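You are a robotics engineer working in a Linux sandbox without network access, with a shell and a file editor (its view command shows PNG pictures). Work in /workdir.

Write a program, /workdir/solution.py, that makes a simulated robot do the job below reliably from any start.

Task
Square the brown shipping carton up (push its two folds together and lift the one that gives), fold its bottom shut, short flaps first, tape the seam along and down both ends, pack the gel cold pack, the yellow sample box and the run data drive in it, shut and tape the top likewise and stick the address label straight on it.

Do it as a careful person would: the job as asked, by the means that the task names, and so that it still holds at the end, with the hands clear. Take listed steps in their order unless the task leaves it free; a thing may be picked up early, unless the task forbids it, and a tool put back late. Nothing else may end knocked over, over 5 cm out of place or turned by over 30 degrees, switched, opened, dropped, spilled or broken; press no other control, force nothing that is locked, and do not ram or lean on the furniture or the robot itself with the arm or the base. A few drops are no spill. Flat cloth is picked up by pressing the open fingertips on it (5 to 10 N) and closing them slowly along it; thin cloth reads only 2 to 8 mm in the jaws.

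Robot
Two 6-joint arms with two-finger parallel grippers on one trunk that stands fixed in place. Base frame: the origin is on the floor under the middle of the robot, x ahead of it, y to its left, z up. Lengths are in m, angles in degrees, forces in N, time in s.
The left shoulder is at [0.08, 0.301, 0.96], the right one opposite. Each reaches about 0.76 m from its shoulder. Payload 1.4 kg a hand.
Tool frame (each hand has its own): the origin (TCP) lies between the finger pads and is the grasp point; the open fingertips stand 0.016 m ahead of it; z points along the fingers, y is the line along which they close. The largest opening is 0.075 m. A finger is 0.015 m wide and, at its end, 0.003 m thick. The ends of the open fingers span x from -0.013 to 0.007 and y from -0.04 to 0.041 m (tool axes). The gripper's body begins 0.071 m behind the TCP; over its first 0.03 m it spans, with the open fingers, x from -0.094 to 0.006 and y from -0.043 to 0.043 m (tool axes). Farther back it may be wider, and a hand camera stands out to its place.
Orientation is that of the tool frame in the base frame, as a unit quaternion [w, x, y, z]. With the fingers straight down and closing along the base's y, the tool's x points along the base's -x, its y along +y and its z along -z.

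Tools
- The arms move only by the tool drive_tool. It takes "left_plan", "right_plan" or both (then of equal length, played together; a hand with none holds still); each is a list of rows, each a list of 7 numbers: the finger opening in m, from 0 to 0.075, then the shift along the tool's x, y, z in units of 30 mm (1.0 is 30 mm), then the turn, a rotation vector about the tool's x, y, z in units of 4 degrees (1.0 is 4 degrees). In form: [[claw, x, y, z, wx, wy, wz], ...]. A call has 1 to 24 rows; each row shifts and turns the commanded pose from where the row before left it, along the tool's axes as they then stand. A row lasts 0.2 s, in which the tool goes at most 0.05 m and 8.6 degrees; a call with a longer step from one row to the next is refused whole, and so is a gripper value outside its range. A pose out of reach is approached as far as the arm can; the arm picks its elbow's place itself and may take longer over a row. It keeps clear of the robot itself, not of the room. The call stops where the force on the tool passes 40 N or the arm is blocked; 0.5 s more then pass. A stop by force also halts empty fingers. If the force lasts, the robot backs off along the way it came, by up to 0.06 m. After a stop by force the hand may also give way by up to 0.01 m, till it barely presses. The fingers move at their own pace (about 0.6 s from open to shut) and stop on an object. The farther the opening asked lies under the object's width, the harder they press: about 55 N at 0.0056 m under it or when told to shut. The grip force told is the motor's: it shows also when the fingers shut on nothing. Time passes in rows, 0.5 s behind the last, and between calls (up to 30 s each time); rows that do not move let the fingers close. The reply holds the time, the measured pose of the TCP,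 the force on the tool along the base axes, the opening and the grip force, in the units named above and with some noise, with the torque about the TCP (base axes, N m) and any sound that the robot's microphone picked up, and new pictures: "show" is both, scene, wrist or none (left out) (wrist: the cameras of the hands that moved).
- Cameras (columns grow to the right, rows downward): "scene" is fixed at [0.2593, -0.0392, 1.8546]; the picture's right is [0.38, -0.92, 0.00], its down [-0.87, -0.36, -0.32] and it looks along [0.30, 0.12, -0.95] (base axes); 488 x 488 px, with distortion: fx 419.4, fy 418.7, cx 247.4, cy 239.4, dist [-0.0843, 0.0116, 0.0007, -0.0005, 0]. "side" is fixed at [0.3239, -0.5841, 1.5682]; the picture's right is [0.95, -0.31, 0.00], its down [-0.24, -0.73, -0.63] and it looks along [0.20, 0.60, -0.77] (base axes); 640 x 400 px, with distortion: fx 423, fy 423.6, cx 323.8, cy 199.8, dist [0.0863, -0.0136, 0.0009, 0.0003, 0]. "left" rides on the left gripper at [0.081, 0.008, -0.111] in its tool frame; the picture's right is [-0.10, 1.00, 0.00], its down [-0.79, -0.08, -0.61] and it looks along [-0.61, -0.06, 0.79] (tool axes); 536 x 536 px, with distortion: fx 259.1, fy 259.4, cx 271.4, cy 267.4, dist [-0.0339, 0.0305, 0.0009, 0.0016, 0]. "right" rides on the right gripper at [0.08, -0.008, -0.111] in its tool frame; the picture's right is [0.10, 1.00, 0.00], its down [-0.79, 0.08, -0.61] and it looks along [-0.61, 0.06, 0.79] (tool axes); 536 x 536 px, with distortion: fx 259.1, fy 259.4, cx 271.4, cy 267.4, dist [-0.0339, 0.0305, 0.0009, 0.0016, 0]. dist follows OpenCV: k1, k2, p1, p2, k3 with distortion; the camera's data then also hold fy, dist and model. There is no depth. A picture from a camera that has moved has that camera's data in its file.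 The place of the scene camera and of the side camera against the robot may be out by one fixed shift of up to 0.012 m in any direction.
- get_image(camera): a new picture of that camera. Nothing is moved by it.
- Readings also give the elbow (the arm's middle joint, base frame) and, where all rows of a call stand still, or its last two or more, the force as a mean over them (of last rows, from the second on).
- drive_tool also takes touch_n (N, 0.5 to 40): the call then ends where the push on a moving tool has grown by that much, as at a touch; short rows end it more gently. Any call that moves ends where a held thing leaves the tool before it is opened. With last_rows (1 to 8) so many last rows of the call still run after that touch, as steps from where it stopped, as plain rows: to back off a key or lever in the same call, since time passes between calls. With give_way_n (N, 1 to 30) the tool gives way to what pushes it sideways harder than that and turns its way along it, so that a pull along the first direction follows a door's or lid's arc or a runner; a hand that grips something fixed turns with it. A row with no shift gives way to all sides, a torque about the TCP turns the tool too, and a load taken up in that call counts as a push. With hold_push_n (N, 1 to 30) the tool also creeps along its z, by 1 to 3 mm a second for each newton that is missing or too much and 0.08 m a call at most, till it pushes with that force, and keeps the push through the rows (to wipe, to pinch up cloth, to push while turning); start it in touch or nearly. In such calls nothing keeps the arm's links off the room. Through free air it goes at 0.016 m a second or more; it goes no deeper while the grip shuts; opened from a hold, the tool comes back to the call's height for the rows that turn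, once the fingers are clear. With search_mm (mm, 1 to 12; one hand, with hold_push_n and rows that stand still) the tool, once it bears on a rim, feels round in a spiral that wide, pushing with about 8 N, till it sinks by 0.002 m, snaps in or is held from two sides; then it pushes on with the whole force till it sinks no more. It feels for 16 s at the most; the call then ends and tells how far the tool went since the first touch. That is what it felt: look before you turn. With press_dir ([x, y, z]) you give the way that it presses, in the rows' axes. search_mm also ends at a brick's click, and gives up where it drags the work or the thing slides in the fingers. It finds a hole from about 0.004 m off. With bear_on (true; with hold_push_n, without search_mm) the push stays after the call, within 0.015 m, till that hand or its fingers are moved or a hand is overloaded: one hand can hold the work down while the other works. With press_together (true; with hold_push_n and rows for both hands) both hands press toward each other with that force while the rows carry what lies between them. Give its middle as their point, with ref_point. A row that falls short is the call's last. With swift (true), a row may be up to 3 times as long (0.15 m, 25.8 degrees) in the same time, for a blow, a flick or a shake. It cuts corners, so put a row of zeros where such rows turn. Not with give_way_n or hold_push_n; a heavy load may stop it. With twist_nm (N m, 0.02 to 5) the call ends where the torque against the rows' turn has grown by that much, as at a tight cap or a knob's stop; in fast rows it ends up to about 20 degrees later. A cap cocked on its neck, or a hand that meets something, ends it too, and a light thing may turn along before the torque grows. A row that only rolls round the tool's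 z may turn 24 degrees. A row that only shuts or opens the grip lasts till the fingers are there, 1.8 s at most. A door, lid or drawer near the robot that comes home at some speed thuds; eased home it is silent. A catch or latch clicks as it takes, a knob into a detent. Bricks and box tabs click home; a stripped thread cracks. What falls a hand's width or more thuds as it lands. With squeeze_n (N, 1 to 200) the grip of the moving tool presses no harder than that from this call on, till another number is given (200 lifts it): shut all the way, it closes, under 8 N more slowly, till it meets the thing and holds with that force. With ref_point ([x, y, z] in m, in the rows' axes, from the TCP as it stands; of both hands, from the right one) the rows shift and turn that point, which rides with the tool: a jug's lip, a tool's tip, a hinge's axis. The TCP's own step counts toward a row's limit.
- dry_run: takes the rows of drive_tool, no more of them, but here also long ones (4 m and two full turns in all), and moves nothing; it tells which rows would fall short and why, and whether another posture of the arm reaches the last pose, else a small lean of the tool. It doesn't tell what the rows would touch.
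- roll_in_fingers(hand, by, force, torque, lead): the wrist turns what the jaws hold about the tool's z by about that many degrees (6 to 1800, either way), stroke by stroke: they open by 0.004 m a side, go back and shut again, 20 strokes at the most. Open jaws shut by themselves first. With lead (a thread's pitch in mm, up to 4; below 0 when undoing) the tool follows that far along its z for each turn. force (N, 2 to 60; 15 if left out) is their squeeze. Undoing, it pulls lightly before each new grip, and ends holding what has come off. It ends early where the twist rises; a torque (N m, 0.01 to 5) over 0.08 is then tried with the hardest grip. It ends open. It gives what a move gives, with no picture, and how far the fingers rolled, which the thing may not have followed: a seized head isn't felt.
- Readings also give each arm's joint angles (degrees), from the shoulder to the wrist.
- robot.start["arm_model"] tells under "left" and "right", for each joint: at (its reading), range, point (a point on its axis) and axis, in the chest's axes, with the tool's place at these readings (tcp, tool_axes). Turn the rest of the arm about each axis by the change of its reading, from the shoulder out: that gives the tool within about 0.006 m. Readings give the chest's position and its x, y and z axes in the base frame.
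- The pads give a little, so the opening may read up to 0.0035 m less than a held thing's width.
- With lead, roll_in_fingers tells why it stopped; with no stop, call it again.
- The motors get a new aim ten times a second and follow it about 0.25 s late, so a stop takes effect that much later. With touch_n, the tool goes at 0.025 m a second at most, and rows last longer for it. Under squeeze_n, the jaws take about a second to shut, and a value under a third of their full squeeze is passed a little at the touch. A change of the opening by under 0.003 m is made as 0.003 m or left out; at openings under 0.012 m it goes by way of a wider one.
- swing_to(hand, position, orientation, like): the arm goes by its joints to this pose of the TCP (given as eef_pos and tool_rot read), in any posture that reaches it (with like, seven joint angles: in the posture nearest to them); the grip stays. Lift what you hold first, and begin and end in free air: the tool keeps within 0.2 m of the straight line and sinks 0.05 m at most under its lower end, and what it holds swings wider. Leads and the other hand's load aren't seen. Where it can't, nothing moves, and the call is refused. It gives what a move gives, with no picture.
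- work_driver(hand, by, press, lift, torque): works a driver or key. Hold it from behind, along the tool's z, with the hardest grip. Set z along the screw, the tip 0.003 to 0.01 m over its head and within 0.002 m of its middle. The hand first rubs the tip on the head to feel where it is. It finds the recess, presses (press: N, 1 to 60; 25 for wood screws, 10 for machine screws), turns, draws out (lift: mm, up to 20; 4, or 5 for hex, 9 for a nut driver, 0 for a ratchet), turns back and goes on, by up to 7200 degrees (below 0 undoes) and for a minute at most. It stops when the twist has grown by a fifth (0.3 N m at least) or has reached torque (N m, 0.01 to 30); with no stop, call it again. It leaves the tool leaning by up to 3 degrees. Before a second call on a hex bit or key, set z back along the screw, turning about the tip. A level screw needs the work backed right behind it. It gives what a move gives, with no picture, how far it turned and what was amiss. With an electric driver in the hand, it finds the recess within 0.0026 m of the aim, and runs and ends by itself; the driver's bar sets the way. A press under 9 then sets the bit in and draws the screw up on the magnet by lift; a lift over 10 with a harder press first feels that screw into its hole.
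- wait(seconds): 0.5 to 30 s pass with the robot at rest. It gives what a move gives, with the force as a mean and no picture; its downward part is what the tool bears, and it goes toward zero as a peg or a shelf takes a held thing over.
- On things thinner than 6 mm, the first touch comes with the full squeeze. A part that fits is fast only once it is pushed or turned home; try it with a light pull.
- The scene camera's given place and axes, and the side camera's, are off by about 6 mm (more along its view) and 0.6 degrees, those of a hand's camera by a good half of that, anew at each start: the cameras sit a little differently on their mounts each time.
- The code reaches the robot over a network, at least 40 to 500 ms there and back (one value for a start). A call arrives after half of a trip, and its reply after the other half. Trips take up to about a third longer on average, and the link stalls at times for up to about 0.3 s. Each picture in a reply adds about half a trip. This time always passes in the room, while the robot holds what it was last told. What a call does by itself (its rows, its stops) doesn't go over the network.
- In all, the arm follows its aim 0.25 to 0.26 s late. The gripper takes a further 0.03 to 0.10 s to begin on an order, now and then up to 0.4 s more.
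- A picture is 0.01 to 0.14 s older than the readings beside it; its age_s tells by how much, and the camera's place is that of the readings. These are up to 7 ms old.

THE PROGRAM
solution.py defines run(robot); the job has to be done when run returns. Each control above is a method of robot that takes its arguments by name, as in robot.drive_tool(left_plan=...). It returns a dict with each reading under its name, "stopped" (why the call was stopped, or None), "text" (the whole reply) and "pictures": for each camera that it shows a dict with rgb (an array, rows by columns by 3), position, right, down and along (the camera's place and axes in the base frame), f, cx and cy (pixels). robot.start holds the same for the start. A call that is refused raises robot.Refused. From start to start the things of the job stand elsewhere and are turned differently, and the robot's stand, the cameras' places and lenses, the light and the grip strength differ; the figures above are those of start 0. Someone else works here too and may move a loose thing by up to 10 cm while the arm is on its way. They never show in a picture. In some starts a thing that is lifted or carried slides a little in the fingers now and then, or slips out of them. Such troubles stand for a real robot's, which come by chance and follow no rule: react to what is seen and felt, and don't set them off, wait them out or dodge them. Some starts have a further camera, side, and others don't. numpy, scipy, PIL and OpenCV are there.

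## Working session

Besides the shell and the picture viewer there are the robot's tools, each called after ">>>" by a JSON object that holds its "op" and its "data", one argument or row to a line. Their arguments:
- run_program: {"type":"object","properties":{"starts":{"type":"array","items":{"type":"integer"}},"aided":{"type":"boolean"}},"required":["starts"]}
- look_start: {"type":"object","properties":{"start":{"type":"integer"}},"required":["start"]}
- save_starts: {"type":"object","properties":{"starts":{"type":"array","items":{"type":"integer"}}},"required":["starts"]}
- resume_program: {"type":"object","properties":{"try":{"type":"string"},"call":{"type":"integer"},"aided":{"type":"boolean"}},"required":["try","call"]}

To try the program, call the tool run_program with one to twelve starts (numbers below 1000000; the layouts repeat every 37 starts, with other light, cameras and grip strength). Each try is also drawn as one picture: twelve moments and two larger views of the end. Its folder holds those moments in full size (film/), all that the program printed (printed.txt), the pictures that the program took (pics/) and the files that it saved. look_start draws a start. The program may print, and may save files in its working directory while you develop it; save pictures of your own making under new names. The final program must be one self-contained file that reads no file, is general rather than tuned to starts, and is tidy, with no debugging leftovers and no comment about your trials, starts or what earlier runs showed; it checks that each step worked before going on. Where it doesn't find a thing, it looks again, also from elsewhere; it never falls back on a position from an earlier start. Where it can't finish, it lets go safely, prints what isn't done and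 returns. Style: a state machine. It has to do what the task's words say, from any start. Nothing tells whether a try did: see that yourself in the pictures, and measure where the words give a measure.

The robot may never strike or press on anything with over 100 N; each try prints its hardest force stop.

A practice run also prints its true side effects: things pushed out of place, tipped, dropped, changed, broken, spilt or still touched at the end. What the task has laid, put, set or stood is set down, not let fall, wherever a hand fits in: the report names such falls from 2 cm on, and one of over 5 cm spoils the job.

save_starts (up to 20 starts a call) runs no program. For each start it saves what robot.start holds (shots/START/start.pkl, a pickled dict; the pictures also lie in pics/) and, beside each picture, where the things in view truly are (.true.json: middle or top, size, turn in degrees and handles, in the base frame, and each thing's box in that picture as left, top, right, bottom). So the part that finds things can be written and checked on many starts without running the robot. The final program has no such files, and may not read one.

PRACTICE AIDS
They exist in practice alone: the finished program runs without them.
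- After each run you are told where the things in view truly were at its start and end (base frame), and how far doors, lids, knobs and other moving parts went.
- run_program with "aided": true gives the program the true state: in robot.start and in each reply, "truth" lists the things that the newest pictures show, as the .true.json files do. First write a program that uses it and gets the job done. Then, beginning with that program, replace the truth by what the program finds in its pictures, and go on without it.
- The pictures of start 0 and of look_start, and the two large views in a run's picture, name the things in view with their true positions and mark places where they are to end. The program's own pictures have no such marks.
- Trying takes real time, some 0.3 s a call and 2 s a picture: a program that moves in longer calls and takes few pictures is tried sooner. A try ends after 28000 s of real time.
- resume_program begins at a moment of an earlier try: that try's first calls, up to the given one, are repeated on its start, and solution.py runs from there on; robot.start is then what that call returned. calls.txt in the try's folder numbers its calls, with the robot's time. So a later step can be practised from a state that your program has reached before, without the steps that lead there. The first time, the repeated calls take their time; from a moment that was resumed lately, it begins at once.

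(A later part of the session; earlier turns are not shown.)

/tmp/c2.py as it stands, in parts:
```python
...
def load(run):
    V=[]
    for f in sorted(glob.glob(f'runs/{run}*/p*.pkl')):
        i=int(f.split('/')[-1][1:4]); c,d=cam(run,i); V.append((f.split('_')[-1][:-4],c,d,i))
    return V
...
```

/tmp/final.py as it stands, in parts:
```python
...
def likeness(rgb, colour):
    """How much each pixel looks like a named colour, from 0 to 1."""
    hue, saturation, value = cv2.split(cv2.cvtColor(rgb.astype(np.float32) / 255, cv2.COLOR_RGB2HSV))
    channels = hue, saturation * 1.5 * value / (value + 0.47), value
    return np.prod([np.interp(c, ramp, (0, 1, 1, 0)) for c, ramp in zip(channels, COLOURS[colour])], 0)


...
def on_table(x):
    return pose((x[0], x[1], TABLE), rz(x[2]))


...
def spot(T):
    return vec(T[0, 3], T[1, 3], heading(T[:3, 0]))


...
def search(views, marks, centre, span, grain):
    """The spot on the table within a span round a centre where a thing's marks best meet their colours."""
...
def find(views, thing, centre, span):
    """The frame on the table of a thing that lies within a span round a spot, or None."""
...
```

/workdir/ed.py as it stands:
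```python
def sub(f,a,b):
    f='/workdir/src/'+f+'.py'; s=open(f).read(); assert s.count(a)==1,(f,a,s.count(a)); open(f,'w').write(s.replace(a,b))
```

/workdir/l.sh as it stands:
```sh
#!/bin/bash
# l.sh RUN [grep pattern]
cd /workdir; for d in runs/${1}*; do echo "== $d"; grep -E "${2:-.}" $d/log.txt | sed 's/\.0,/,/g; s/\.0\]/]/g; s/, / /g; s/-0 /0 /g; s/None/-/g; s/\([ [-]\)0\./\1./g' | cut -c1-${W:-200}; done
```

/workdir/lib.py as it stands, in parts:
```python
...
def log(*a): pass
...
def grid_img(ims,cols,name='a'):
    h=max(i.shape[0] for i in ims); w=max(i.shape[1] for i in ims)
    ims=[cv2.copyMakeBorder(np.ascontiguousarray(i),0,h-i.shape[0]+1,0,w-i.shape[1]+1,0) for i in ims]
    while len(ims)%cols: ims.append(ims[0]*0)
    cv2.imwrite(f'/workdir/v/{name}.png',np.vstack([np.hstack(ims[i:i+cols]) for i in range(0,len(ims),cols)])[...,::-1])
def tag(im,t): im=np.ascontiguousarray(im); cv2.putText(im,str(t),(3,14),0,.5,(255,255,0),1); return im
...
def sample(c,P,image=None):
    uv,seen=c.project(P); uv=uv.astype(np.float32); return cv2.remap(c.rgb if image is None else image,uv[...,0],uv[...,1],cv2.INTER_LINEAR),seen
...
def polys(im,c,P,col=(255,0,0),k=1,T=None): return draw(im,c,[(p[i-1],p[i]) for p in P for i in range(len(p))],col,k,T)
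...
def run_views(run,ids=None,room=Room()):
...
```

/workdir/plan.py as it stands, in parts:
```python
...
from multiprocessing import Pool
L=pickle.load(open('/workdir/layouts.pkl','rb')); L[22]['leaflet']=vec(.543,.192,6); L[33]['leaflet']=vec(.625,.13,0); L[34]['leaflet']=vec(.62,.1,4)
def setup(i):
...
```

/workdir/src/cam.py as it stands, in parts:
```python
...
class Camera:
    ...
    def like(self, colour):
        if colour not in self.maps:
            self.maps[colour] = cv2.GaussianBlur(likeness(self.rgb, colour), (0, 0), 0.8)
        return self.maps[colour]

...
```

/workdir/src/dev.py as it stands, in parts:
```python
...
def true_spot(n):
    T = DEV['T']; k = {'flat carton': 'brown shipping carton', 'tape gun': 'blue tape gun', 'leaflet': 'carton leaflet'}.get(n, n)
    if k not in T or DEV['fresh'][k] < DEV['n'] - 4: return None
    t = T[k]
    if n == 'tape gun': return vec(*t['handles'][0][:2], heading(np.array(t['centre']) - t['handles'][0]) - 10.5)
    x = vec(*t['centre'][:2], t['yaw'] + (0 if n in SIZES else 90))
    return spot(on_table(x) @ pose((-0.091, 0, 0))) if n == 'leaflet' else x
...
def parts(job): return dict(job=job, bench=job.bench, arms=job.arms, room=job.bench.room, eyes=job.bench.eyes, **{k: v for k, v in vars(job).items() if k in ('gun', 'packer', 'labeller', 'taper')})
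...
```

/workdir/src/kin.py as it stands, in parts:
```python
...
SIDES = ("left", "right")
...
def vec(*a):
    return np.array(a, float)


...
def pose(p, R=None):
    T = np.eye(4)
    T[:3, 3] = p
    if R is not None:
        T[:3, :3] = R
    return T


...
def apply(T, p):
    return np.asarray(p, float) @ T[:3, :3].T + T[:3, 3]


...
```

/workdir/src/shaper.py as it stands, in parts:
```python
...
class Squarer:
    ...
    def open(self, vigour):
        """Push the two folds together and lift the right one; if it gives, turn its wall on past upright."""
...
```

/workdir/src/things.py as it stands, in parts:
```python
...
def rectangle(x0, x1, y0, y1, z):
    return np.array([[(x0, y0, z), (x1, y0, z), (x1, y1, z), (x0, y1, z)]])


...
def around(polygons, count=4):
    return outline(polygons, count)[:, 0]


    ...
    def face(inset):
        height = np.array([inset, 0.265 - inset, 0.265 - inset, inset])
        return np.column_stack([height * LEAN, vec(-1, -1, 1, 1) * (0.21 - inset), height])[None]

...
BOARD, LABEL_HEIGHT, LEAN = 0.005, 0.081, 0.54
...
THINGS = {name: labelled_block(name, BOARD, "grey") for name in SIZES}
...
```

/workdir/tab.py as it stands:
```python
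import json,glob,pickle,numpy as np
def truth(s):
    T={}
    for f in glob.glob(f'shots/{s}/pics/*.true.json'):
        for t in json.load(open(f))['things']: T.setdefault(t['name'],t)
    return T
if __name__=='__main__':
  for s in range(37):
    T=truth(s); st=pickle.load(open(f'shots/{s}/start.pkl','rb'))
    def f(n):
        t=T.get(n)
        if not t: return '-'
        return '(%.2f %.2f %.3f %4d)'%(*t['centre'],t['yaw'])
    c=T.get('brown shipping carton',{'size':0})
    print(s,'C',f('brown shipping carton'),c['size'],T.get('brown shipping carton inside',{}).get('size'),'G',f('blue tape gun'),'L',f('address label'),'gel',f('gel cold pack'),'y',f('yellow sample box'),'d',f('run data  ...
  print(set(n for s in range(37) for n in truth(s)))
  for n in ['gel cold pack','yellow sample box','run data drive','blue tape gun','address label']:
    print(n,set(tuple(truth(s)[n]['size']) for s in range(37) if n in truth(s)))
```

View /workdir/v/a.png

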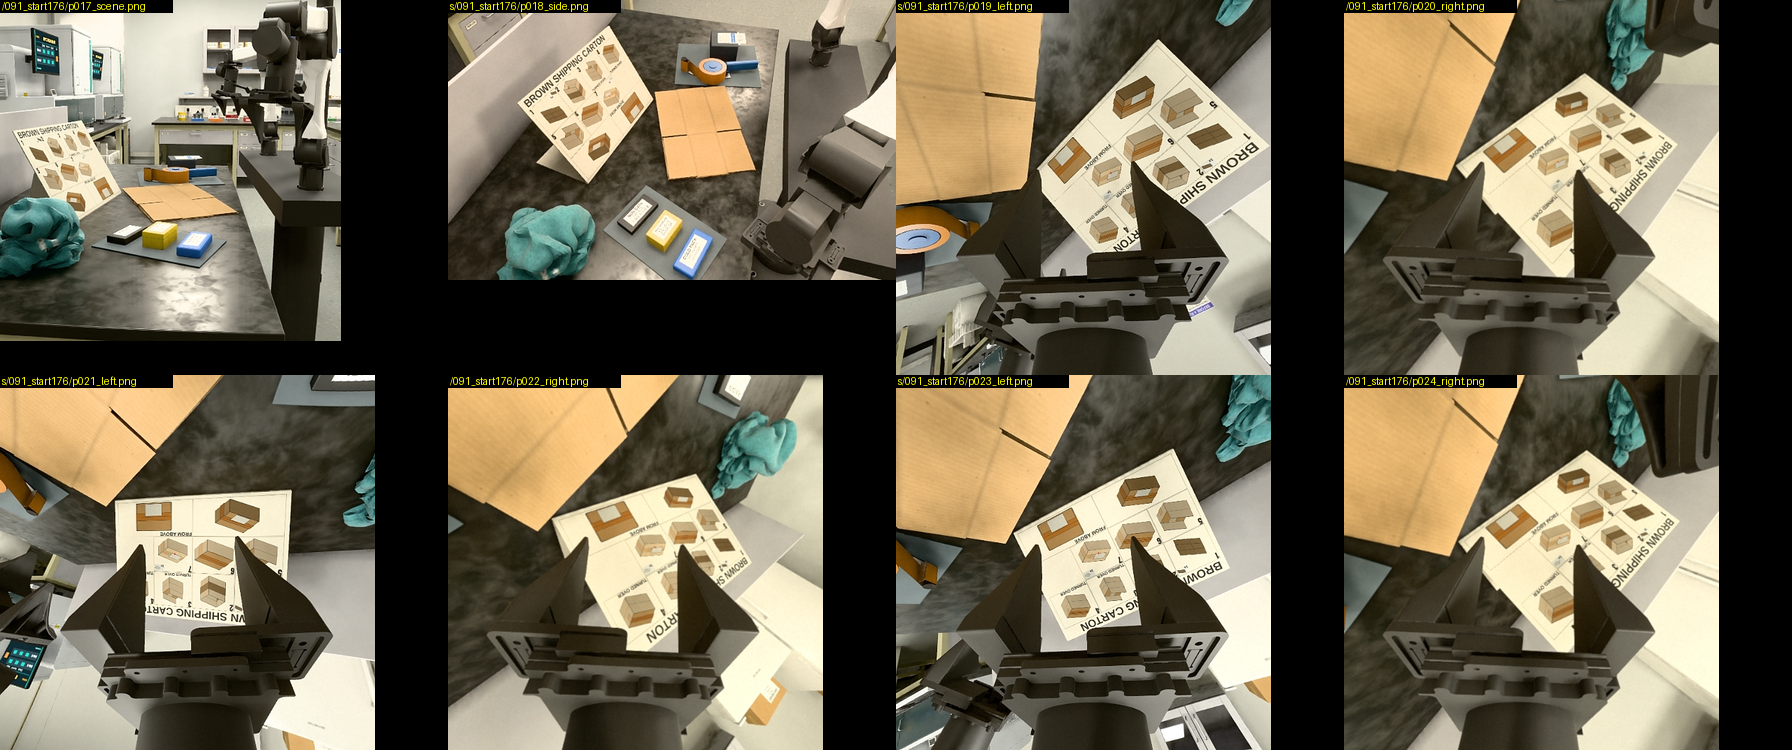

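```bash
cd /workdir && cat src/cam.py | sed -n 1,86p; cat > /tmp/a.py <<'E'
from lib import *
V=run_views('091_start176',[17,18,19,20])
print(V[-1].d['T']['carton leaflet'])
L=pickle.load(open('layouts.pkl','rb')) if 0 else None
F=find(V,THINGS['leaflet'],vec(.7,.1,0),vec(.2,.3,35)); print(find.last)
x=find.last[0]
ims=[]
for v in V:
    im=v.rgb.copy(); polys(im,v,apply(on_table(x),THINGS['leaflet'].parts[0][1])); ims.append(im)
for v in V: ims.append(np.repeat((v.like('paper')*255).astype(np.uint8)[...,None],3,2))
grid_img(ims,4)
for s in range(37):
    try: t=truth(s)['carton leaflet']; print(s,t['size'],end='; ')
    except Exception as e: print(s,e)
E
./p /tmp/a.py
```

```text
# Each colour as ramps over hue, saturation and value: none, full from, full to, none.
ANY_HUE = (-2, -1, 361, 362)
COLOURS = {
    "card": ((19, 25, 44, 50), (0.19, 0.28, 2, 3), (0.08, 0.18, 2, 3)),
    "lit card": ((21, 27, 45, 52), (0.17, 0.26, 0.56, 0.66), (0.35, 0.62, 2, 3)),
    "orange": ((17, 24, 42, 48), (0.42, 0.6, 2, 3), (0.15, 0.3, 2, 3)),
    "yellow": ((37, 44, 64, 72), (0.18, 0.42, 2, 3), (0.15, 0.3, 2, 3)),
    "blue": ((192, 203, 228, 240), (0.22, 0.42, 2, 3), (0.1, 0.2, 2, 3)),
    "white": (ANY_HUE, (-1, 0, 0.18, 0.3), (0.45, 0.8, 2, 3)),
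    "paper": (ANY_HUE, (-1, 0, 0.22, 0.32), (0.3, 0.6, 2, 3)),
    "grey": (ANY_HUE, (-1, 0, 0.24, 0.34), (0.14, 0.28, 0.74, 0.9)),
    "dark": (ANY_HUE, (-1, 0, 0.25, 0.4), (-1, 0, 0.25, 0.8)),
    "plain": (ANY_HUE, (-1, 0, 0.2, 0.3), (-1, 0, 2, 3)),
}


def likeness(rgb, colour):
    """How much each pixel looks like a named colour, from 0 to 1."""
    hue, saturation, value = cv2.split(cv2.cvtColor(rgb.astype(np.float32) / 255, cv2.COLOR_RGB2HSV))
    channels = hue, saturation * 1.5 * value / (value + 0.47), value
    return np.prod([np.interp(c, ramp, (0, 1, 1, 0)) for c, ramp in zip(channels, COLOURS[colour])], 0)


class Camera:
    """A picture with its lens and its place in the base frame."""

    def __init__(self, pic, name=None, joints=None):
        self.name, self.joints, self.rgb = name, joints, np.asarray(pic["rgb"])
        self.h, self.w = self.rgb.shape[:2]
        u, _, vt = np.linalg.svd(np.column_stack([pic["right"], pic["down"], pic["along"]]).astype(float))
        self.T = self.given = pose(np.asarray(pic["position"], float), u @ vt)
        self.K = np.array([[pic["f"], 0, pic["cx"]], [0, pic.get("fy", pic["f"]), pic["cy"]], [0, 0, 1.0]])
        self.dist = np.asarray(pic.get("dist", np.zeros(5)), float)
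        self.clear = np.ones((self.h, self.w), bool)
        self.maps = {}

    def place(self, mount, faults=None):
        """Where the camera truly is, by its seat on its mount and, on a hand, by the faults of the arm."""
        T = self.given @ nudge(mount)
        return fk(self.name, self.joints, faults) @ inv(fk(self.name, self.joints, AS_READ)) @ T if self.name in SIDES else T

    def hide(self, centres, radii):
        """Mark the pixels in which these balls stand."""
        rays = self.rays(np.stack(np.meshgrid(np.arange(1.5, self.w, 4), np.arange(1.5, self.h, 4)), -1))
        to = centres - self.T[:3, 3]
        square = (to * to).sum(1) - radii ** 2
        covered = (rays @ to[square > 0].T > np.sqrt(square[square > 0])).any(-1)
        self.clear &= cv2.resize(covered.astype(np.uint8), (self.w, self.h)) == 0

    def like(self, colour):
        if colour not in self.maps:
            self.maps[colour] = cv2.GaussianBlur(likeness(self.rgb, colour), (0, 0), 0.8)
        return self.maps[colour]

    def index(self, uv):
        return np.clip(uv[..., 1] + 0.5, 0, self.h - 1).astype(int), np.clip(uv[..., 0] + 0.5, 0, self.w - 1).astype(int)

    def project(self, points, T=None):
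        """Pixels of base-frame points, and which of them the picture shows."""
        p = apply(inv(self.T if T is None else T), points)
        z = np.maximum(p[..., 2], 1e-4)
        x, y = np.clip(p[..., 0] / z, -3, 3), np.clip(p[..., 1] / z, -3, 3)
        k1, k2, p1, p2, k3 = self.dist
        r2 = x * x + y * y
        gain = 1 + r2 * (k1 + r2 * (k2 + r2 * k3))
        u = self.K[0, 0] * (x * gain + 2 * p1 * x * y + p2 * (r2 + 2 * x * x)) + self.K[0, 2]
        v = self.K[1, 1] * (y * gain + p1 * (r2 + 2 * y * y) + 2 * p2 * x * y) + self.K[1, 2]
        widest = 1.5 * (self.w ** 2 + self.h ** 2) / (2 * self.K[0, 0]) ** 2
        inside = (p[..., 2] > 0.01) & (r2 < widest) & (u >= 0) & (v >= 0) & (u <= self.w - 1) & (v <= self.h - 1)
        uv = np.clip(np.stack([u, v], -1), -3000, 3000)
        return uv, inside & self.clear[self.index(uv)]

    def rays(self, pixels):
        pixels = np.asarray(pixels, float)
        n = cv2.undistortPoints(pixels.reshape(-1, 1, 2), self.K, self.dist).reshape(pixels.shape)
        d = np.insert(n, 2, 1, axis=-1) @ self.T[:3, :3].T
        return d / np.linalg.norm(d, axis=-1, keepdims=True)

    def cover(self, polygons, T=None):
        """Which pixels these convex polygons fill."""
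        mask = np.zeros((self.h, self.w), np.uint8)
        for corners in self.project(polygons, T)[0]:
            cv2.fillConvexPoly(mask, np.round(corners * 8).astype(np.int32), 1, shift=3)
        return mask > 0
{'name': 'carton leaflet', 'centre': [0.765, 0.093, 0.873], 'size': [0.42, 0.193, 0.265], 'yaw': -102.0, 'tilt': 0, 'foot_top_z': [0.74, 1.005]}
(array([  0.788,   0.355, -47.631]), np.float64(0.7422118134632714), array([0.002, 0.001, 0.428]), np.float64(0.17346938775510204))
0 'carton leaflet'
1 'carton leaflet'
2 'carton leaflet'
3 'carton leaflet'
4 'carton leaflet'
5 'carton leaflet'
6 'carton leaflet'
7 'carton leaflet'
8 'carton leaflet'
9 'carton leaflet'
10 'carton leaflet'
11 'carton leaflet'
12 'carton leaflet'
13 'carton leaflet'
14 'carton leaflet'
15 'carton leaflet'
16 'carton leaflet'
17 'carton leaflet'
18 'carton leaflet'
19 'carton leaflet'
20 'carton leaflet'
21 'carton leaflet'
22 'carton leaflet'
23 'carton leaflet'
24 'carton leaflet'
25 'carton leaflet'
26 'carton leaflet'
27 'carton leaflet'
28 'carton leaflet'
29 'carton leaflet'
30 'carton leaflet'
31 'carton leaflet'
32 'carton leaflet'
33 'carton leaflet'
34 'carton leaflet'
35 'carton leaflet'
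36 'carton leaflet'
```

View /workdir/v/a.png

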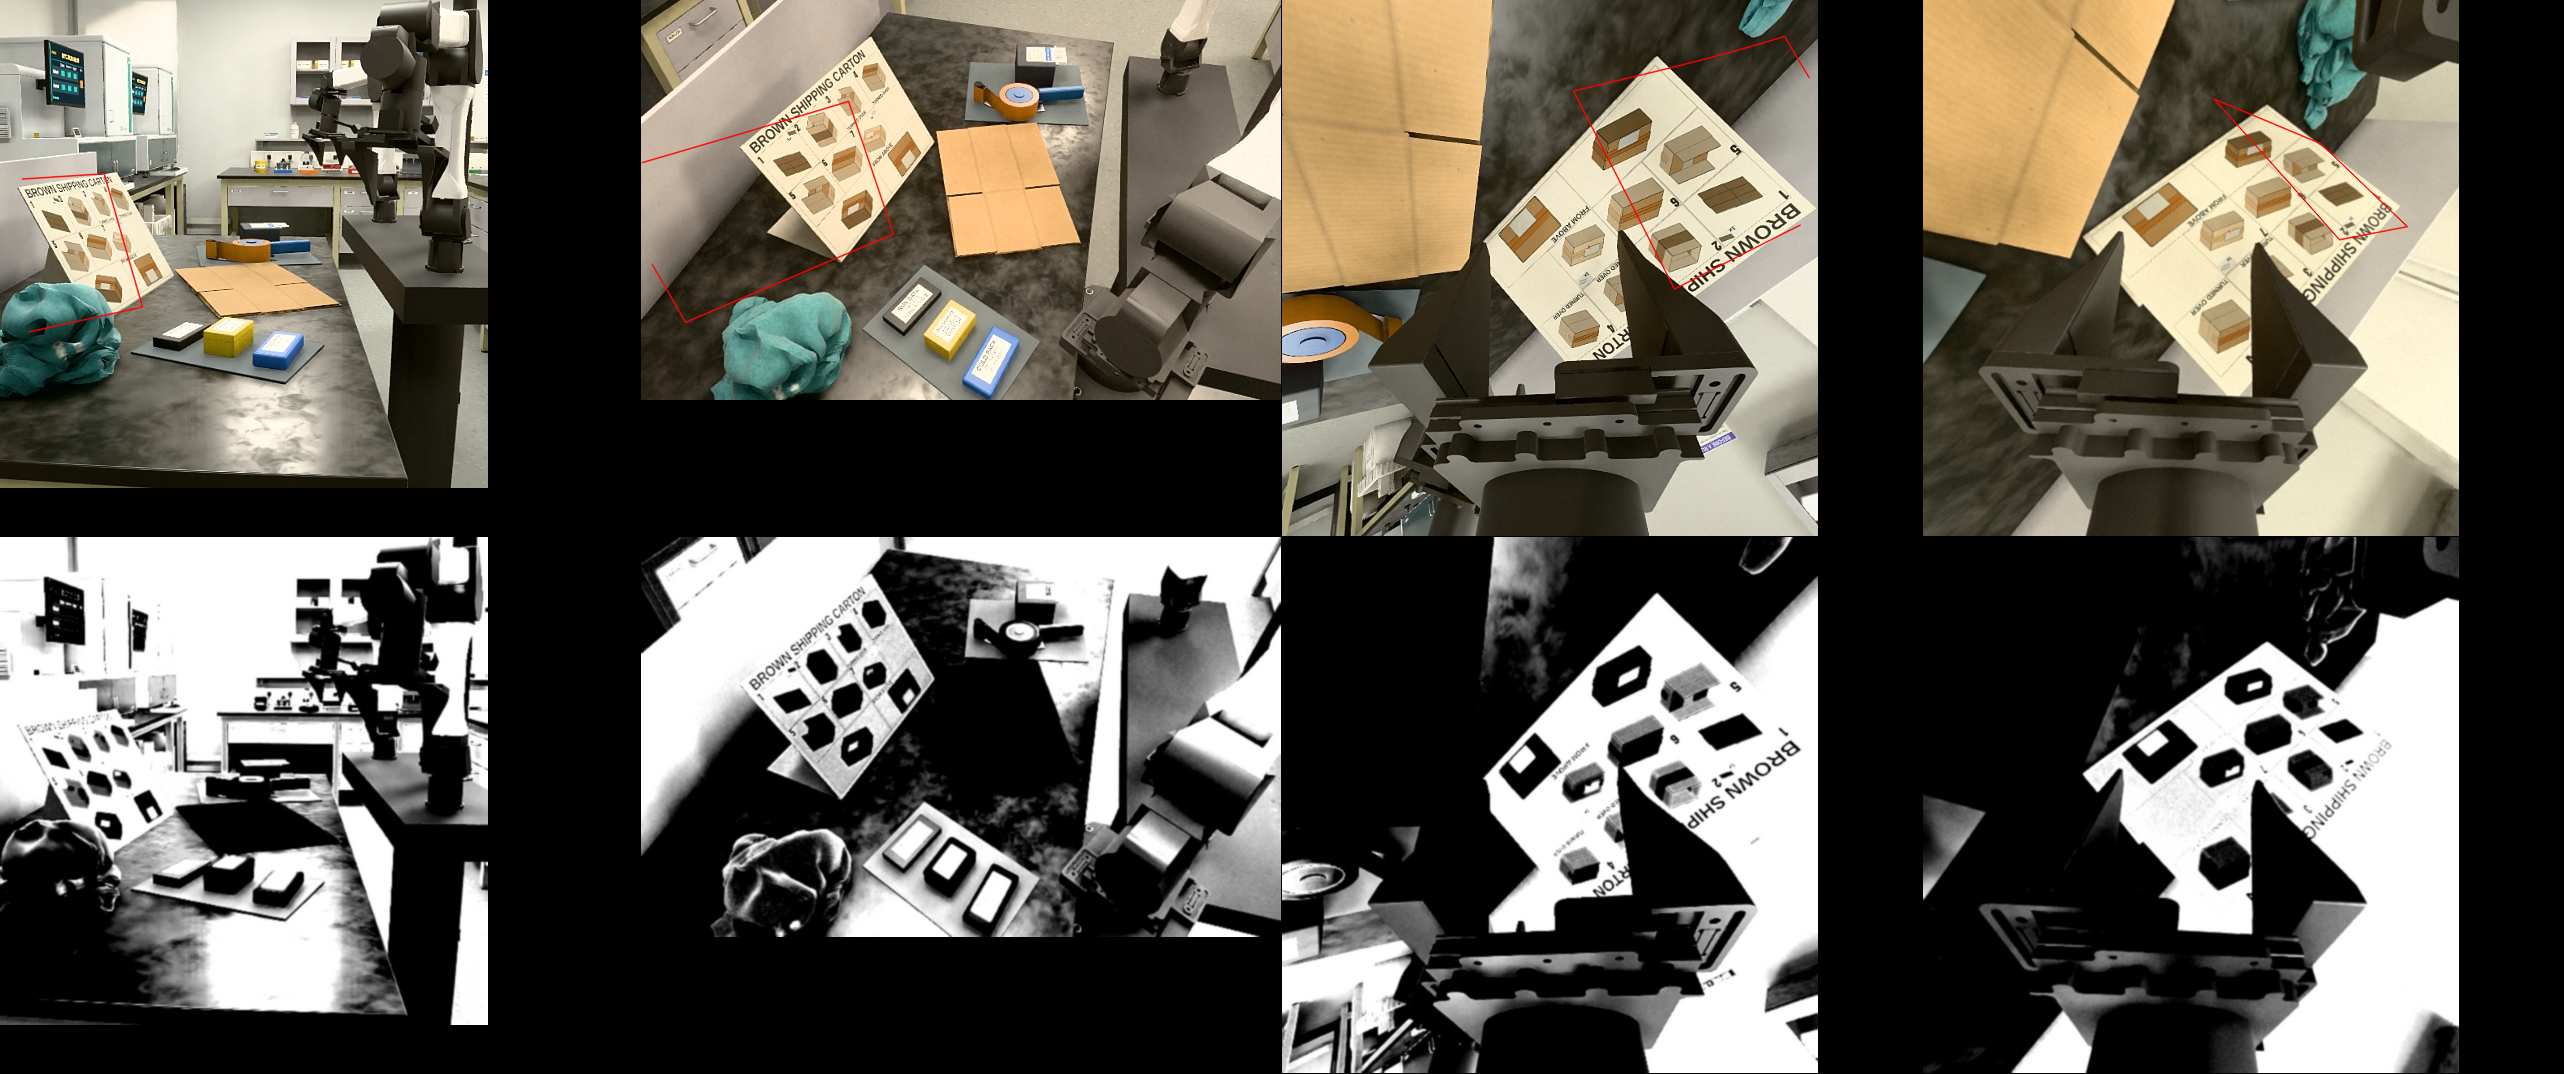

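```bash
cd /workdir && cat > /tmp/lf.py <<'E'
from lib import *
import re
def cases():
    out={}
    for d in sorted(glob.glob('runs/*_start*')):
        try: L=open(d+'/log.txt').read()
        except: continue
        m=re.search(r'find leaflet p(\d+)',L)
        if not m or 'STATE survey #0' not in L: continue
        out[int(d.split('start')[1])]=(d.split('/')[1],int(m[1]))
    return out
def leaf_views(run,p):
    V=run_views(run,range(p-3,p+1)); V=[v for v in V if v.i>p-2 or v.name not in SIDES]
    t=V[-1].d['T']['carton leaflet']; x=spot(on_table(vec(*t['centre'][:2],t['yaw']+90))@pose((-.091,0,0)))
    return V,x
E
cat > /tmp/a.py <<'E'
exec(open('/tmp/lf.py').read())
C=cases(); print(len(C),sorted({s%37 for s in C}))
ims=[];acc=0;cnt=0
h=np.linspace(.265,0,150); y=np.linspace(.21,-.21,210)
P=np.stack(np.broadcast_arrays(h[:,None]*LEAN,y[None],h[:,None]),-1)
for s,(run,p) in C.items():
    try: V,x=leaf_views(run,p)
    except Exception as e: print(run,e); continue
    for v in V:
        im,seen=sample(v,apply(on_table(x),P)); acc=acc+likeness(im,'card')*seen; cnt=cnt+seen
    if len(ims)<17: ims.append(tag(sample(V[-2],apply(on_table(x),P))[0],s))
ims.append(np.repeat((acc/cnt*255).astype(np.uint8)[...,None],3,2))
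np.save('/tmp/acc',acc/cnt)
grid_img(ims,6)
E
./p /tmp/a.py
```

```text
48 [0, 1, 2, 3, 4, 5, 6, 7, 8, 9, 10, 11, 12, 13, 14, 15, 16, 17, 18, 19, 20, 21, 22, 23, 24, 25, 26, 27, 28, 29, 30, 31, 32, 33, 34, 35, 36]
060_start2 'carton leaflet'
077_start39 'carton leaflet'
081_start74 'carton leaflet'
080_start79 'carton leaflet'
081_start85 'carton leaflet'
081_start94 'carton leaflet'
081_start127 'carton leaflet'
081_start132 'carton leaflet'
087_start153 'carton leaflet'
091_start158 'carton leaflet'
087_start163 'carton leaflet'
087_start166 'carton leaflet'
091_start182 'carton leaflet'
```

View /workdir/v/a.png

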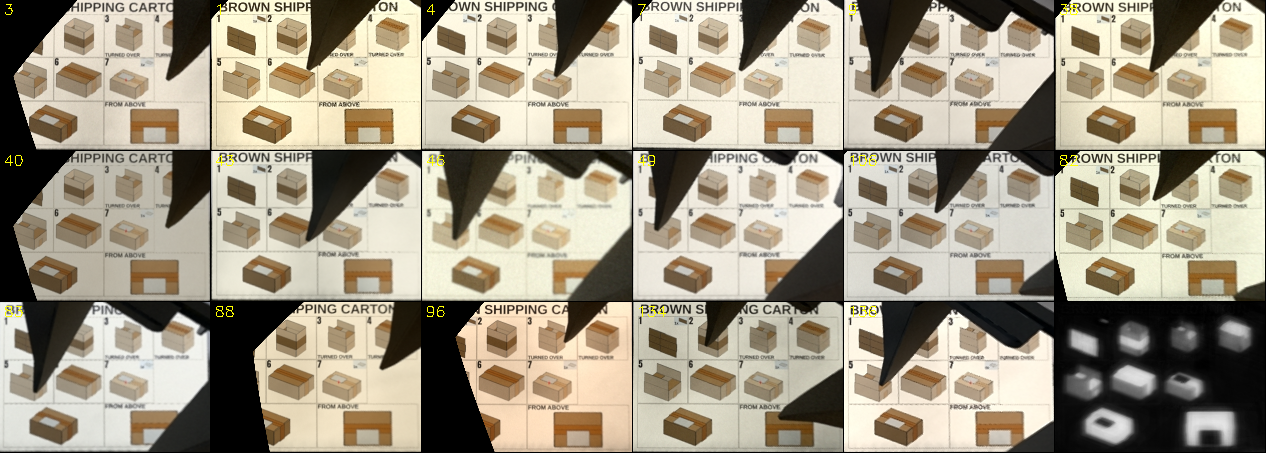

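```bash
cd /workdir && cp -r src old/src_c16a && PYTHONPATH=. python3 - <<'E'
from ed import sub
sub('things','''    marks = [("paper", around(face(0.008), 6)), ("dark", around(rectangle(-0.02, -0.008, -0.23, 0.23, 0), 6))]
''','''    drawings = (0.154, 0.192), (0.051, 0.19), (-0.152, 0.212), (0.053, 0.123), (0.079, 0.037), (-0.065, 0.045), (-0.134, 0.045)
    marks = [("paper", around(face(0.008), 6)), ("dark", around(rectangle(-0.02, -0.008, -0.23, 0.23, 0), 6)),
             ("card", np.array([(z * LEAN, y, z) for y, z in drawings]))]
''')
E
cat > /tmp/a.py <<'E'
exec(open('/tmp/lf.py').read())
C=cases()
for s,(run,p) in C.items():
    V=run_views(run,range(p-3,p+1)); V=[v for v in V if v.i>p-2 or v.name not in SIDES]
    old=re.search(r'find leaflet p\d+ (\[.*?\])',open(f'runs/{run}/log.txt').read())[1]
    try: x=leaf_views(run,p)[1]
    except KeyError: x=np.array(eval(old))
    F=find(V,THINGS['leaflet'],vec(.7,.1,0),vec(.2,.3,35)); y,score,_,share=find.last
    print(s,((y-x)*(1000,1000,1)).round().astype(int),round(score,2),round(share,2),end=' | ')
E
./p /tmp/a.py
```

```text
3 [-1 -9 -1] 0.9 0.67 | 1 [-2 -1  1] 0.89 0.6 | 2 [2 0 0] 0.82 0.5 | 4 [-3  3  0] 0.73 0.55 | 7 [ 1  5 -1] 0.78 0.49 | 9 [2 1 0] 0.87 0.76 | 38 [-2 -2  1] 0.8 0.43 | 39 [-1 -1  1] 0.79 0.45 | 40 [ 1 -8  0] 0.8 0.39 | 43 [ 1 -1  0] 0.84 0.57 | 46 [-8  5 -1] 0.86 0.45 | 49 [0 1 0] 0.81 0.53 | 106 [20 10  0] 0.8 0.44 | 74 [  6 -12   0] 0.87 0.53 | 79 [ 2 10  0] 0.91 0.49 | 82 [-15   0   1] 0.7 0.56 | 83 [4 7 0] 0.78 0.59 | 85 [3 3 1] 0.82 0.42 | 88 [ 1  3 -2] 0.83 0.71 | 94 [3 0 0] 0.88 0.47 | 96 [-4  0  0] 0.76 0.67 | 127 [-3 -5  2] 0.89 0.52 | 132 [-4 -8  3] 0.88 0.37 | 134 [ -2 -10   0] 0.85 0.59 | 136 [4 4 0] 0.63 0.57 | 144 [-3 -1  0] 0.86 0.56 | 150 [9 9 0] 0.89 0.46 | 153 [2 0 0] 0.88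 0.62 | 154 [-1 -1  0] 0.85 0.38 | 155 [-1  1 -1] 0.86 0.58 | 156 [  1 -11   1] 0.76 0.54 | 158 [-3 -3  2] 0.87 0.45 | 161 [-7 -2  0] 0.74 0.64 | 163 [ 1 -1  0] 0.92 0.81 | 165 [2 0 2] 0.85 0.53 | 166 [-1 -2  0] 0.87 0.49 | 167 [ 0 -4  3] 0.76 0.35 | 170 [-1  2 -1] 0.75 0.63 | 172 [-4  3  0] 0.79 0.56 | 174 [ 0  4 -1] 0.86 0.61 | 175 [1 2 0] 0.8 0.46 | 176 [-6 -4  1] 0.76 0.35 | 177 [-8  0 -1] 0.86 0.53 | 178 [-1  2  0] 0.84 0.49 | 179 [-1 -2  0] 0.9 0.64 | 182 [2 0 0] 0.88 0.54 | 183 [-7 -1  0] 0.84 0.46 | 184 [-3  3  0] 0.88 0.41 | 
```

```bash
cd /workdir && W=220 ./l.sh 091_start175 | tail -45
```

```text
!! again the tape gun missed the carton
STATE recover #344 sim 487 real 789 cpu 24
  >>#345 ["right hand out of reach approached as far as the arm can: row 8 (row 8: the arm would meet the robot's body; short by .003 m and .0 degrees)"]
SEE p129 Inverted [.391 -.061 50.601] [90 90 91 85] .96 sk -1 | in [.384 -.057 .921 51] tilt 90 wall 88 b [93 90 90 90] t [0 - 0 1]
STATE tape #350 sim 493 real 802 cpu 24
rating tape the carton .95
  >>#353 ["right hand out of reach approached as far as the arm can: row 1 (row 1: the arm would meet the robot's body; short by .017 m and 2.0 degrees)"]
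  >>#354 ["right hand out of reach approached as far as the arm can: row 1 (row 1: the arm would meet the robot's body; short by .037 m and 4.0 degrees)"]
  >>#355 ["right hand out of reach approached as far as the arm can: row 1 (row 1: the arm would meet the robot's body; short by .032 m and 3.0 degrees)"]
!! again an arm was stopped on its way
STATE recover #355 sim 501 real 820 cpu 26
  >>#356 ["right hand out of reach approached as far as the arm can: row 1 (row 1: the arm would meet the robot's body; short by .012 m and 2.0 degrees)"]
SEE p133 Inverted [.39 -.062 50.481] [89 90 91 85] .96 sk -1 | in [.384 -.057 .921 51] tilt 90 wall 88 b [93 90 90 90] t [0 - 0 1]
STATE tape #363 sim 514 real 848 cpu 27
gun shift [-2 0 0] [.1 2.4 .2] .556
rating tape the carton 1.0
  >>#365 ['heard: snap']
  >>#366 ["right hand out of reach approached as far as the arm can: row 1 (row 1: the arm would meet the robot's body; short by .025 m and 3.0 degrees)"]
  >>#367 ["right hand out of reach approached as far as the arm can: row 1 (row 1: the arm would meet the robot's body; short by .035 m and 2.0 degrees)"]
  >>#368 ["right hand out of reach approached as far as the arm can: row 1 (row 1: the arm would meet the robot's body; short by .031 m and 2.0 degrees)"]
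!! again an arm was stopped on its way
STATE recover #368 sim 521 real 862 cpu 28
  >>#369 ["right hand out of reach approached as far as the arm can: row 1 (row 1: the arm would meet the robot's body; short by .009 m and 1.0 degrees)"]
SEE p137 Inverted [.391 -.061 50.886] [90 90 92 85] .97 sk -1 | in [.384 -.057 .921 51] tilt 90 wall 88 b [93 90 90 90] t [0 - 0 1]
STATE tape #374 sim 525 real 872 cpu 28
gun shift [1 1 -0] [.1 5 .3] 1.0
rating tape the carton .9
  >>#377 ["right hand out of reach approached as far as the arm can: row 1 (row 1: the arm would meet the robot's body; short by .045 m and 3.0 degrees)"]
  >>#378 ["right hand out of reach approached as far as the arm can: row 1 (row 1: the arm would meet the robot's body; short by .042 m and 4.0 degrees)"]
  >>#379 ["right hand out of reach approached as far as the arm can: row 1 (row 1: the arm would meet the robot's body; short by .037 m and 4.0 degrees)"]
!! again an arm was stopped on its way
STATE recover #379 sim 531 real 884 cpu 29
  >>#380 ["right hand out of reach approached as far as the arm can: row 1 (row 1: the arm would meet the robot's body; short by .014 m and 2.0 degrees)"]
SEE p141 Inverted [.391 -.061 50.959] [90 90 92 84] .94 sk -1 | in [.384 -.057 .921 51] tilt 90 wall 88 b [93 90 90 90] t [0 - 0 1]
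STATE tape #385 sim 535 real 893 cpu 29
rating tape the carton .9
  >>#388 ["right hand out of reach approached as far as the arm can: row 1 (row 1: the arm would meet the robot's body; short by .026 m and 2.0 degrees)"]
  >>#389 ["right hand out of reach approached as far as the arm can: row 1 (row 1: the arm would meet the robot's body; short by .04 m and 3.0 degrees)"]
  >>#390 ["right hand out of reach approached as far as the arm can: row 1 (row 1: the arm would meet the robot's body; short by .037 m and 3.0 degrees)"]
!! again an arm was stopped on its way
STATE recover #390 sim 541 real 906 cpu 30
  >>#391 ["right hand out of reach approached as far as the arm can: row 1 (row 1: the arm would meet the robot's body; short by .015 m and 2.0 degrees)"]
SEE p145 Inverted [.391 -.061 50.787] [90 90 92 83] .94 sk -1 | in [.384 -.057 .921 51] tilt 90 wall 88 b [93 90 90 90] t [0 - 0 1]
STATE tape #396 sim 545 real 916 cpu 30
END tape #396 real 916
```

```bash
cd /workdir && cat src/taper.py
```

```text
# In the frame of the gun's handle: balls that fill the gun, its roller, and two ways to hold it. The hand reaches
# the gun where it lies only the natural way, and can point it down only when holding it the other way round.
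GUN_BALLS = np.array([(-0.045, 0, 0, 0.022), (0, 0, 0, 0.02), (0.05, 0, 0, 0.025), (0.19, -0.008, 0, 0.032),
                      (0.228, -0.028, 0.011, 0.019), (0.228, -0.028, -0.011, 0.019)]
                     + [(0.13 + 0.025 * cos(a), 0.027 + 0.025 * sin(a), 0, 0.033) for a in range(0, 360, 72)])
ROLLER, ROLLER_RADIUS = vec(0.236, -0.033, 0), 0.012
NATURAL = pose((0.012, 0, -0.008), axes((0, 0, -1), (-1, 0, 0)))
REVERSED = pose((0.03, 0, -0.008), axes((0, 0, -1), (1, 0, 0)))


class Gun:
    """Takes the tape gun up and lays it down with the right hand."""

    LEANS = (0, 7, -7, 14, -14, 20, -20)
    MIDDLE = pose((0.094, 0.017, 0))
    SWERVES = ((0, 0), (0.02, -10), (0.03, -18), (0.03, 15))

    def __init__(self, bench):
        self.bench, self.arms, self.room = bench, bench.arms, bench.room
        self.home, self.park, self.returns = None, None, 0

    @staticmethod
    def hold(F, grasp, lean):
        return F @ pose((0, 0, 0.034 + abs(sin(lean)) * (0.08 if lean < 0 else 0.03)), rx(lean)) @ grasp

    def ratings(self, F, grasp):
        """For each lean of the hand, how well it gets at the gun in each of these frames."""
        stacks = [[pose(z * UP) @ self.hold(F, grasp, lean) for z in (0, 0.07)] for lean in self.LEANS]
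        return np.array([rate(self.room, "right", stack, 0.05, touch=(), skip=("table", "tape gun", "tool board")) - abs(lean) / 60
                         for stack, lean in zip(stacks, self.LEANS)])

    def find_park(self):
        """A place at the tool board, far from the work, where the gun can be held both ways."""
        board = self.bench.places["tool board"]
        spots = grid(np.arange(-0.132, 0.21, 0.012), np.arange(-0.07, 0.22, 0.012), np.r_[-110:-35:6, 50:125:6])
        shape = np.array([(x + r * cos(a), y + r * sin(a), 0) for x, y, _, r in GUN_BALLS for a in range(0, 360, 60)])
        left = (shape @ spins(2, spots[:, 2]).transpose(0, 2, 1))[..., 1].max(1) + spots[:, 1]
        costs = 4 * np.maximum(left - 0.2, 0) + 0.45 * (spots[:, 0] < -0.001)
        spots = np.array([spot(board @ F) for F in frames(spots)])
        value = np.min([self.ratings(frames(spots), grasp).max(0) for grasp in (NATURAL, REVERSED)], 0)
        value = np.minimum(value, self.bench.floor_room(spots, shape, 0, ("tape gun", "tool board")) / 0.02)
        best = np.argmax(value - costs)
        log('park', spots[best], value[best], left[best]) #D
        self.home, self.park = self.bench.places["tape gun"], on_table(spots[best])

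    def take(self, grasp):
        arms, F = self.arms, self.bench.places["tape gun"]
        ratings = self.ratings(F[None], grasp)
        needs(ratings.max(), "take the tape gun")
        T = F @ pose((0, 0, 0.034), rx(self.LEANS[ratings.argmax()])) @ grasp
        arms.claw["right"] = 0.05
        self.bench.approach({"right": moved(T, 0.07 * UP)}, "tape gun")
        arms.settle({"right": moved(T, 0.045 * UP)})
        arms.settle({"right": T})
        if grasp is REVERSED:
            grasp = grasp @ pose(self.seen_shift(inv(F @ pose(0.034 * UP)) @ T, (0.008, 0.008, 0.008, 0.5, 0.5, 0.5))[:3] * (-1, 0, -1))
        arms.grip("right", 0.0, squeeze_n=200)
        log('gun width', arms.width('right')) #D
        if not 0.016 < arms.width("right") < 0.03:
            arms.grip("right", 0.05)
            raise Again("the tape gun wasn't gripped")
        self.note_grasp(grasp)
        arms.move({"right": moved(T, 0.08 * UP)}, 0.012)

    def in_hand(self):
        return "right" in self.bench.held

    def grasp(self):
        return inv(self.bench.held["right"][1]) if self.in_hand() else REVERSED

    def note_grasp(self, grasp):
        self.bench.take_up("right", "tape gun", inv(grasp), GUN_BALLS, 4.3, (0.11, 0.005, 0), ROLLER)

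    def seen_shift(self, grasp, spread):
        """How far the gun is off a grasp, by the hub of its roll; the hand sees this only the other way round."""
        view, T, (colour, hub) = self.bench.eyes.look("right")[0], self.arms.at("right"), THINGS["tape gun"].parts[0]
        hub = apply(inv(grasp), hub - 0.034 * UP)
        x, _, share = fit_edges(lambda x: [(view, view.T, colour, apply(T @ nudge(x), hub))],
                                np.zeros(6), spread, (60, 40, 25, 12, 6, 4, 3))
        if np.abs(x / vec(.002, .002, .002, 1, 1, 1)).max() > 1 or share < 0.9: log('gun shift', (x[:3] * 1000).round(), x[3:].round(1), share) #D
        return x * (share > 0.55)

    def measure(self):
        """See how the gun has slid and swung in the fingers."""
        self.arms.carry("right")
        self.note_grasp(self.grasp() @ inv(nudge(self.seen_shift(self.grasp(), (0.008, 0.001, 0.002, 0.5, 6, 0.5)))))

    def lay(self, F):
        """Lay the gun down in a frame on the table; if it lies elsewhere, it is taken up first."""
        if not self.in_hand():
            ends = np.array([self.bench.places["tape gun"], F])
            self.take(max((NATURAL, REVERSED), key=lambda grasp: self.ratings(ends, grasp).max(0).min()))
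        arms, grasp = self.arms, self.grasp()
        T = self.hold(F, grasp, self.LEANS[self.ratings(F[None], grasp).argmax()])
        arms.go({"right": moved(T, 0.08 * UP)}, 0.7)
        arms.move({"right": moved(T, 0.025 * UP)}, 0.012)
        if arms.at("right")[2, 3] > T[2, 3] + 0.042:
            raise Again("something lies under the tape gun")
        arms.settle({"right": moved(T, 0.025 * UP)}, 0.005)
        arms.move({"right": moved(T, -0.004 * UP)}, 0.006)
        self.bench.let_go("right", 0.05)
        self.bench.note("tape gun", F)
        arms.move({"right": moved(arms.at("right"), 0.07 * UP)})

    def put_back(self):
        """True if the gun then lies where it was first taken from. It swerves a little if the feeder is in the way."""
        if self.home is None:
            return True
        if not self.in_hand():
            self.bench.sight("tape gun", "right")
        places = [self.home @ self.MIDDLE @ pose((0, y, 0), rz(turn)) @ inv(self.MIDDLE) for y, turn in self.SWERVES]
        gaps = [self.room.distance(apply(F, GUN_BALLS[:, :3] + 0.034 * UP), ("table", "tool board", "tape gun")).min() for F in places]
        places = [F for F, gap in zip(places, gaps) if gap >= min(0.04, max(gaps))]
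        F, self.returns = places[self.returns % len(places)], self.returns + 1
        self.lay(F)
        x, y, turn = spot(inv(self.home @ self.MIDDLE) @ self.bench.sight("tape gun", "right") @ self.MIDDLE)
        log('gun back', x, y, turn, np.array(gaps)) #D
        return math.hypot(x, y) < 0.04 and abs(turn) < 25


class Taper:
    """Lays one strip from the right end wall over the seam and down the left one, the left hand holding the carton."""

    WALL, DOWN, PRESS = END + ROLLER_RADIUS, -0.058, 5.0
    # The ways to lean the gun at each end (along the seam, across it), and how well each is liked.
    FIRST = {(-30, 0): 1.0, (-18, 0): 0.95, (-7, 0): 0.9, (3, 0): 0.4}
    LAST = {(60, 0): 1.0, (54, 0): 0.95, (54, 6): 0.9, (54, 12): 0.85, (50, 12): 0.4}
    RISE = [(-WALL - 0.015, DOWN), (-WALL, 0.014), (-0.05, 0.012)]
    FALL = [(0.12, 0.012), (WALL + 0.005, 0.014), (WALL, DOWN)]
    HEARD = {"right end": 2, "seam": 7, "left end": 2}

    def __init__(self, bench, gun):
        self.bench, self.arms, self.room, self.gun = bench, bench.arms, bench.room, gun
        self.rips, self.misses = Counter(), 0

    def gun_at(self, B, y, z, tilt, skew):
        """The tool pose that has the roller so far along the seam and so high over the top; after a miss, a little aside."""
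        x = (0, 0.007, -0.007)[self.misses % 3]
        return B @ pose((x, y, TOP + z), ry(skew) @ rx(-tilt) @ axes((-1, 0, 0), (0, 0, -1))) @ pose(-ROLLER) @ self.gun.grasp()

    @staticmethod
    def seam(first, last):
        """The roller's way over most of the top, while the gun swings from its first lean to its last."""
        return [(-0.06 + 0.173 * t, 0.012, *(first + (last * (1, 0.5) - first) * t)) for t in np.linspace(0, 1, 7)]

    def armed(self):
        """The room as it is with the gun in the hand."""
        room = self.room.empty_handed()
        room.drop("tape gun", "carton")
        room.load["right"] = np.column_stack([apply(inv(self.gun.grasp()), GUN_BALLS[:, :3]), GUN_BALLS[:, 3]])
        return room

    def reach(self, B, path, leans):
        """For each way to lean the gun, how well it follows a path in each of these frames of the carton."""
        values = np.array([rate(self.armed(), "right", [self.gun_at(B, *point, *lean) for point in path], 0.022, skip=("table",))
                           for lean in leans])
        return np.minimum(values, values * vec(*leans.values())[:, None])

    def limits(self, spots):
        B = frames(spots) @ pose(self.bench.carton.HEIGHT * UP)
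        return np.minimum(self.reach(B, self.RISE, self.FIRST).max(0), self.reach(B, self.FALL, self.LAST).max(0))

    def plan(self, box):
        """Rating, the gun's leans at both ends, the left hand's pose on both flaps, and its touch beside the seam."""
        room, B, box = self.armed(), box.frame, box._replace(angles=(90,) * 4)
        values, leans, guns = [], [], []
        for path, options in ((self.RISE, self.FIRST), (self.FALL, self.LAST)):
            ratings = self.reach(B[None], path, options)
            values.append(ratings.max())
            leans.append(vec(*list(options)[ratings.argmax()]))
            guns.append([room.posed("right", self.gun_at(B, *point, *leans[-1]), 0.022) for point in path])
        options = grid((0.08, 0.05, 0.02), range(-15, 61, 15), (-20, 0, 20), (0, 180))
        clamps = np.array([B @ tip_at((0, y, TOP + 0.003), aim(yaw - 90, pitch, roll)) for y, pitch, yaw, roll in options])
        ratings = rate(room, "left", [pose(0.09 * UP) @ clamps, clamps, clamps], 0.07, [box.blocks()] * 3, guns[0])
        clamp = np.argmax(ratings + options[:, 0] - np.abs(options[:, 1] - 15) / 400 - np.abs(options[:, 2]) / 200)
        stay = box.touch(vec(0.066, 0.015, TOP), UP)
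        passing = [room.posed("right", self.gun_at(B, *point), 0.022) for point in self.seam(*leans)[:5:2]]
        R, value, _ = candidates(room, "left", [stay] * 6, clamps[clamp][:3, :3], cornered, guns[1] + passing)
        return min(*values, ratings[clamp], value[0]), leans, clamps[clamp], (stay, R[0])

    def tape(self):
        arms, box, B = self.arms, self.bench.carton, self.bench.carton.frame
        value, (first, last), clamp, (stay, R) = self.plan(box)
        needs(value, "tape the carton")
        along, self.rips = B[:3, 1], Counter()
        arms.claw["left"] = 0.07
        self.bench.approach({"left": moved(clamp, 0.09 * UP), "right": self.gun_at(B, -self.WALL - 0.025, self.DOWN, *first)})
        self.shut(clamp)
        self.bench.note_carton(box._replace(angles=(90,) * 4))
        self.gun.measure()
        self.skip([(-self.WALL - 0.012, self.DOWN, *first)])
        self.roll("right end", [(-self.WALL, z, *first) for z in (self.DOWN, -0.035, -0.012)], along)
        self.skip([(-self.WALL - 0.004, 0.0, *first), (-self.WALL - 0.002, 0.017, *first), (-0.114, 0.017, *first)])
        self.roll("seam", [(y, 0.012, *first) for y in (-0.114, -0.09, -0.06)], -UP)
        arms.move({"left": [clamp, moved(clamp, 0.04 * UP)]})
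        arms.claw["left"] = 0.0
        arms.go({"left": stay.off(0.025).pose(R)}, 0.7)
        arms.move({"left": [stay.pose(R), stay.pressed(R, 8)]}, 0.01)
        self.roll("seam", self.seam(first, last), -UP)
        self.skip([(0.125, 0.017, *last), (self.WALL + 0.005, 0.012, *last), (self.WALL + 0.005, -0.012, *last)])
        arms.move({"left": (stay.pose(R), 2.5 * along - 17 * UP)}, 0.01)
        self.roll("left end", [(self.WALL, z, *last) for z in (-0.012, -0.035, self.DOWN)], -along)
        arms.move({"right": self.gun_at(B, self.WALL + 0.02, self.DOWN, *last)}, 0.01)
        arms.move({"left": [stay.pose(R), stay.off(0.04).pose(R)]}, 0.012)
        log('rips', dict(self.rips), *DEV.pop('roll'), first, last) #D

    def holds(self):
        """Whether tape is seen on each face; on one that can't be seen, it must have been heard to run off the roll."""
        bench, box = self.bench, self.bench.carton
        for side in SIDES:
            if not shows_tape(bench.views, box, side + " end"):
                bench.views += bench.look_at(apply(box.frame, TAPED[side + " end"][1]), [side], 0.3, 35 - 45 * SIGN[side], 25)
        seen = {face: shows_tape(bench.views, box, face) for face in TAPED}
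        log('tape seen', *[(shows_tape(bench.views, box, face), shows_tape.last)[1] for face in TAPED]) #D
        taped = all(self.rips[face] >= self.HEARD[face] if seen[face] is None else seen[face] for face in TAPED)
        self.misses += not taped
        return taped

    def shut(self, clamp):
        """Press both long flaps down with the open fingers of the left hand."""
        for height in (0.07, 0.05, 0.035, 0.02, 0.005, -0.006, -0.006, -0.006):
            self.arms.follow({"left": moved(clamp, height * UP)}, 22)
            self.bench.peek(height, height < 0) #D
        if self.arms.left_over({"left": clamp})["left"][2] < -0.015:
            self.arms.move({"left": moved(clamp, 0.09 * UP)})
            raise Again("the long flaps wouldn't shut")

    def roll(self, face, path, way):
        """Press the roller on a face and run it along a path."""
        arms, B, steer = self.arms, self.bench.carton.frame, 0.0
        self.gun.measure()
        DEV.setdefault('roll', []).append('|') #D
        for point in [path[0], *path, path[-1]]:
            arms.heard.clear()
            T = self.gun_at(B, *point)
            astray = arms.push({"right": moved(T, steer * B[:3, 0])}, {"right": way}, self.PRESS, self.PRESS)["right"]
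            steer = np.clip(steer + 0.5 * arms.left_over({"right": T})["right"] @ B[:3, 0], -0.012, 0.012)
            DEV.setdefault('roll', []).append('%d/%d%s' % (astray * 1000, arms.left_over({"right": T})["right"] @ B[:3, 0] * -1000, '*' * ' '.join(arms.heard).count('rip') + '!' * ' '.join(arms.heard).count('snap'))) #D
            self.rips[face] += any("rip" in sound for sound in arms.heard)
            if abs(astray) > 0.025 and point is not path[-1]:
                arms.move({"right": moved(T, -0.03 * way), "left": moved(arms.at("left"), 0.07 * UP)})
                raise Again("the tape gun missed the carton")
            self.bench.peek('roll %.3f %.3f %d: %d' % (*point[:3], len(arms.heard))) #D
        arms.push({"right": moved(T, steer * B[:3, 0])}, {"right": way}, 0, 0)

    def skip(self, path):
        """Take the roller along a path without pressing."""
        stages = [self.gun_at(self.bench.carton.frame, *point) for point in path]
        self.arms.move({"right": stages}, 0.01)
        self.arms.settle({"right": stages[-1]}, 0.004, 1)
        self.bench.peek('skip %.3f %.3f' % path[-1][:2]) #D
```

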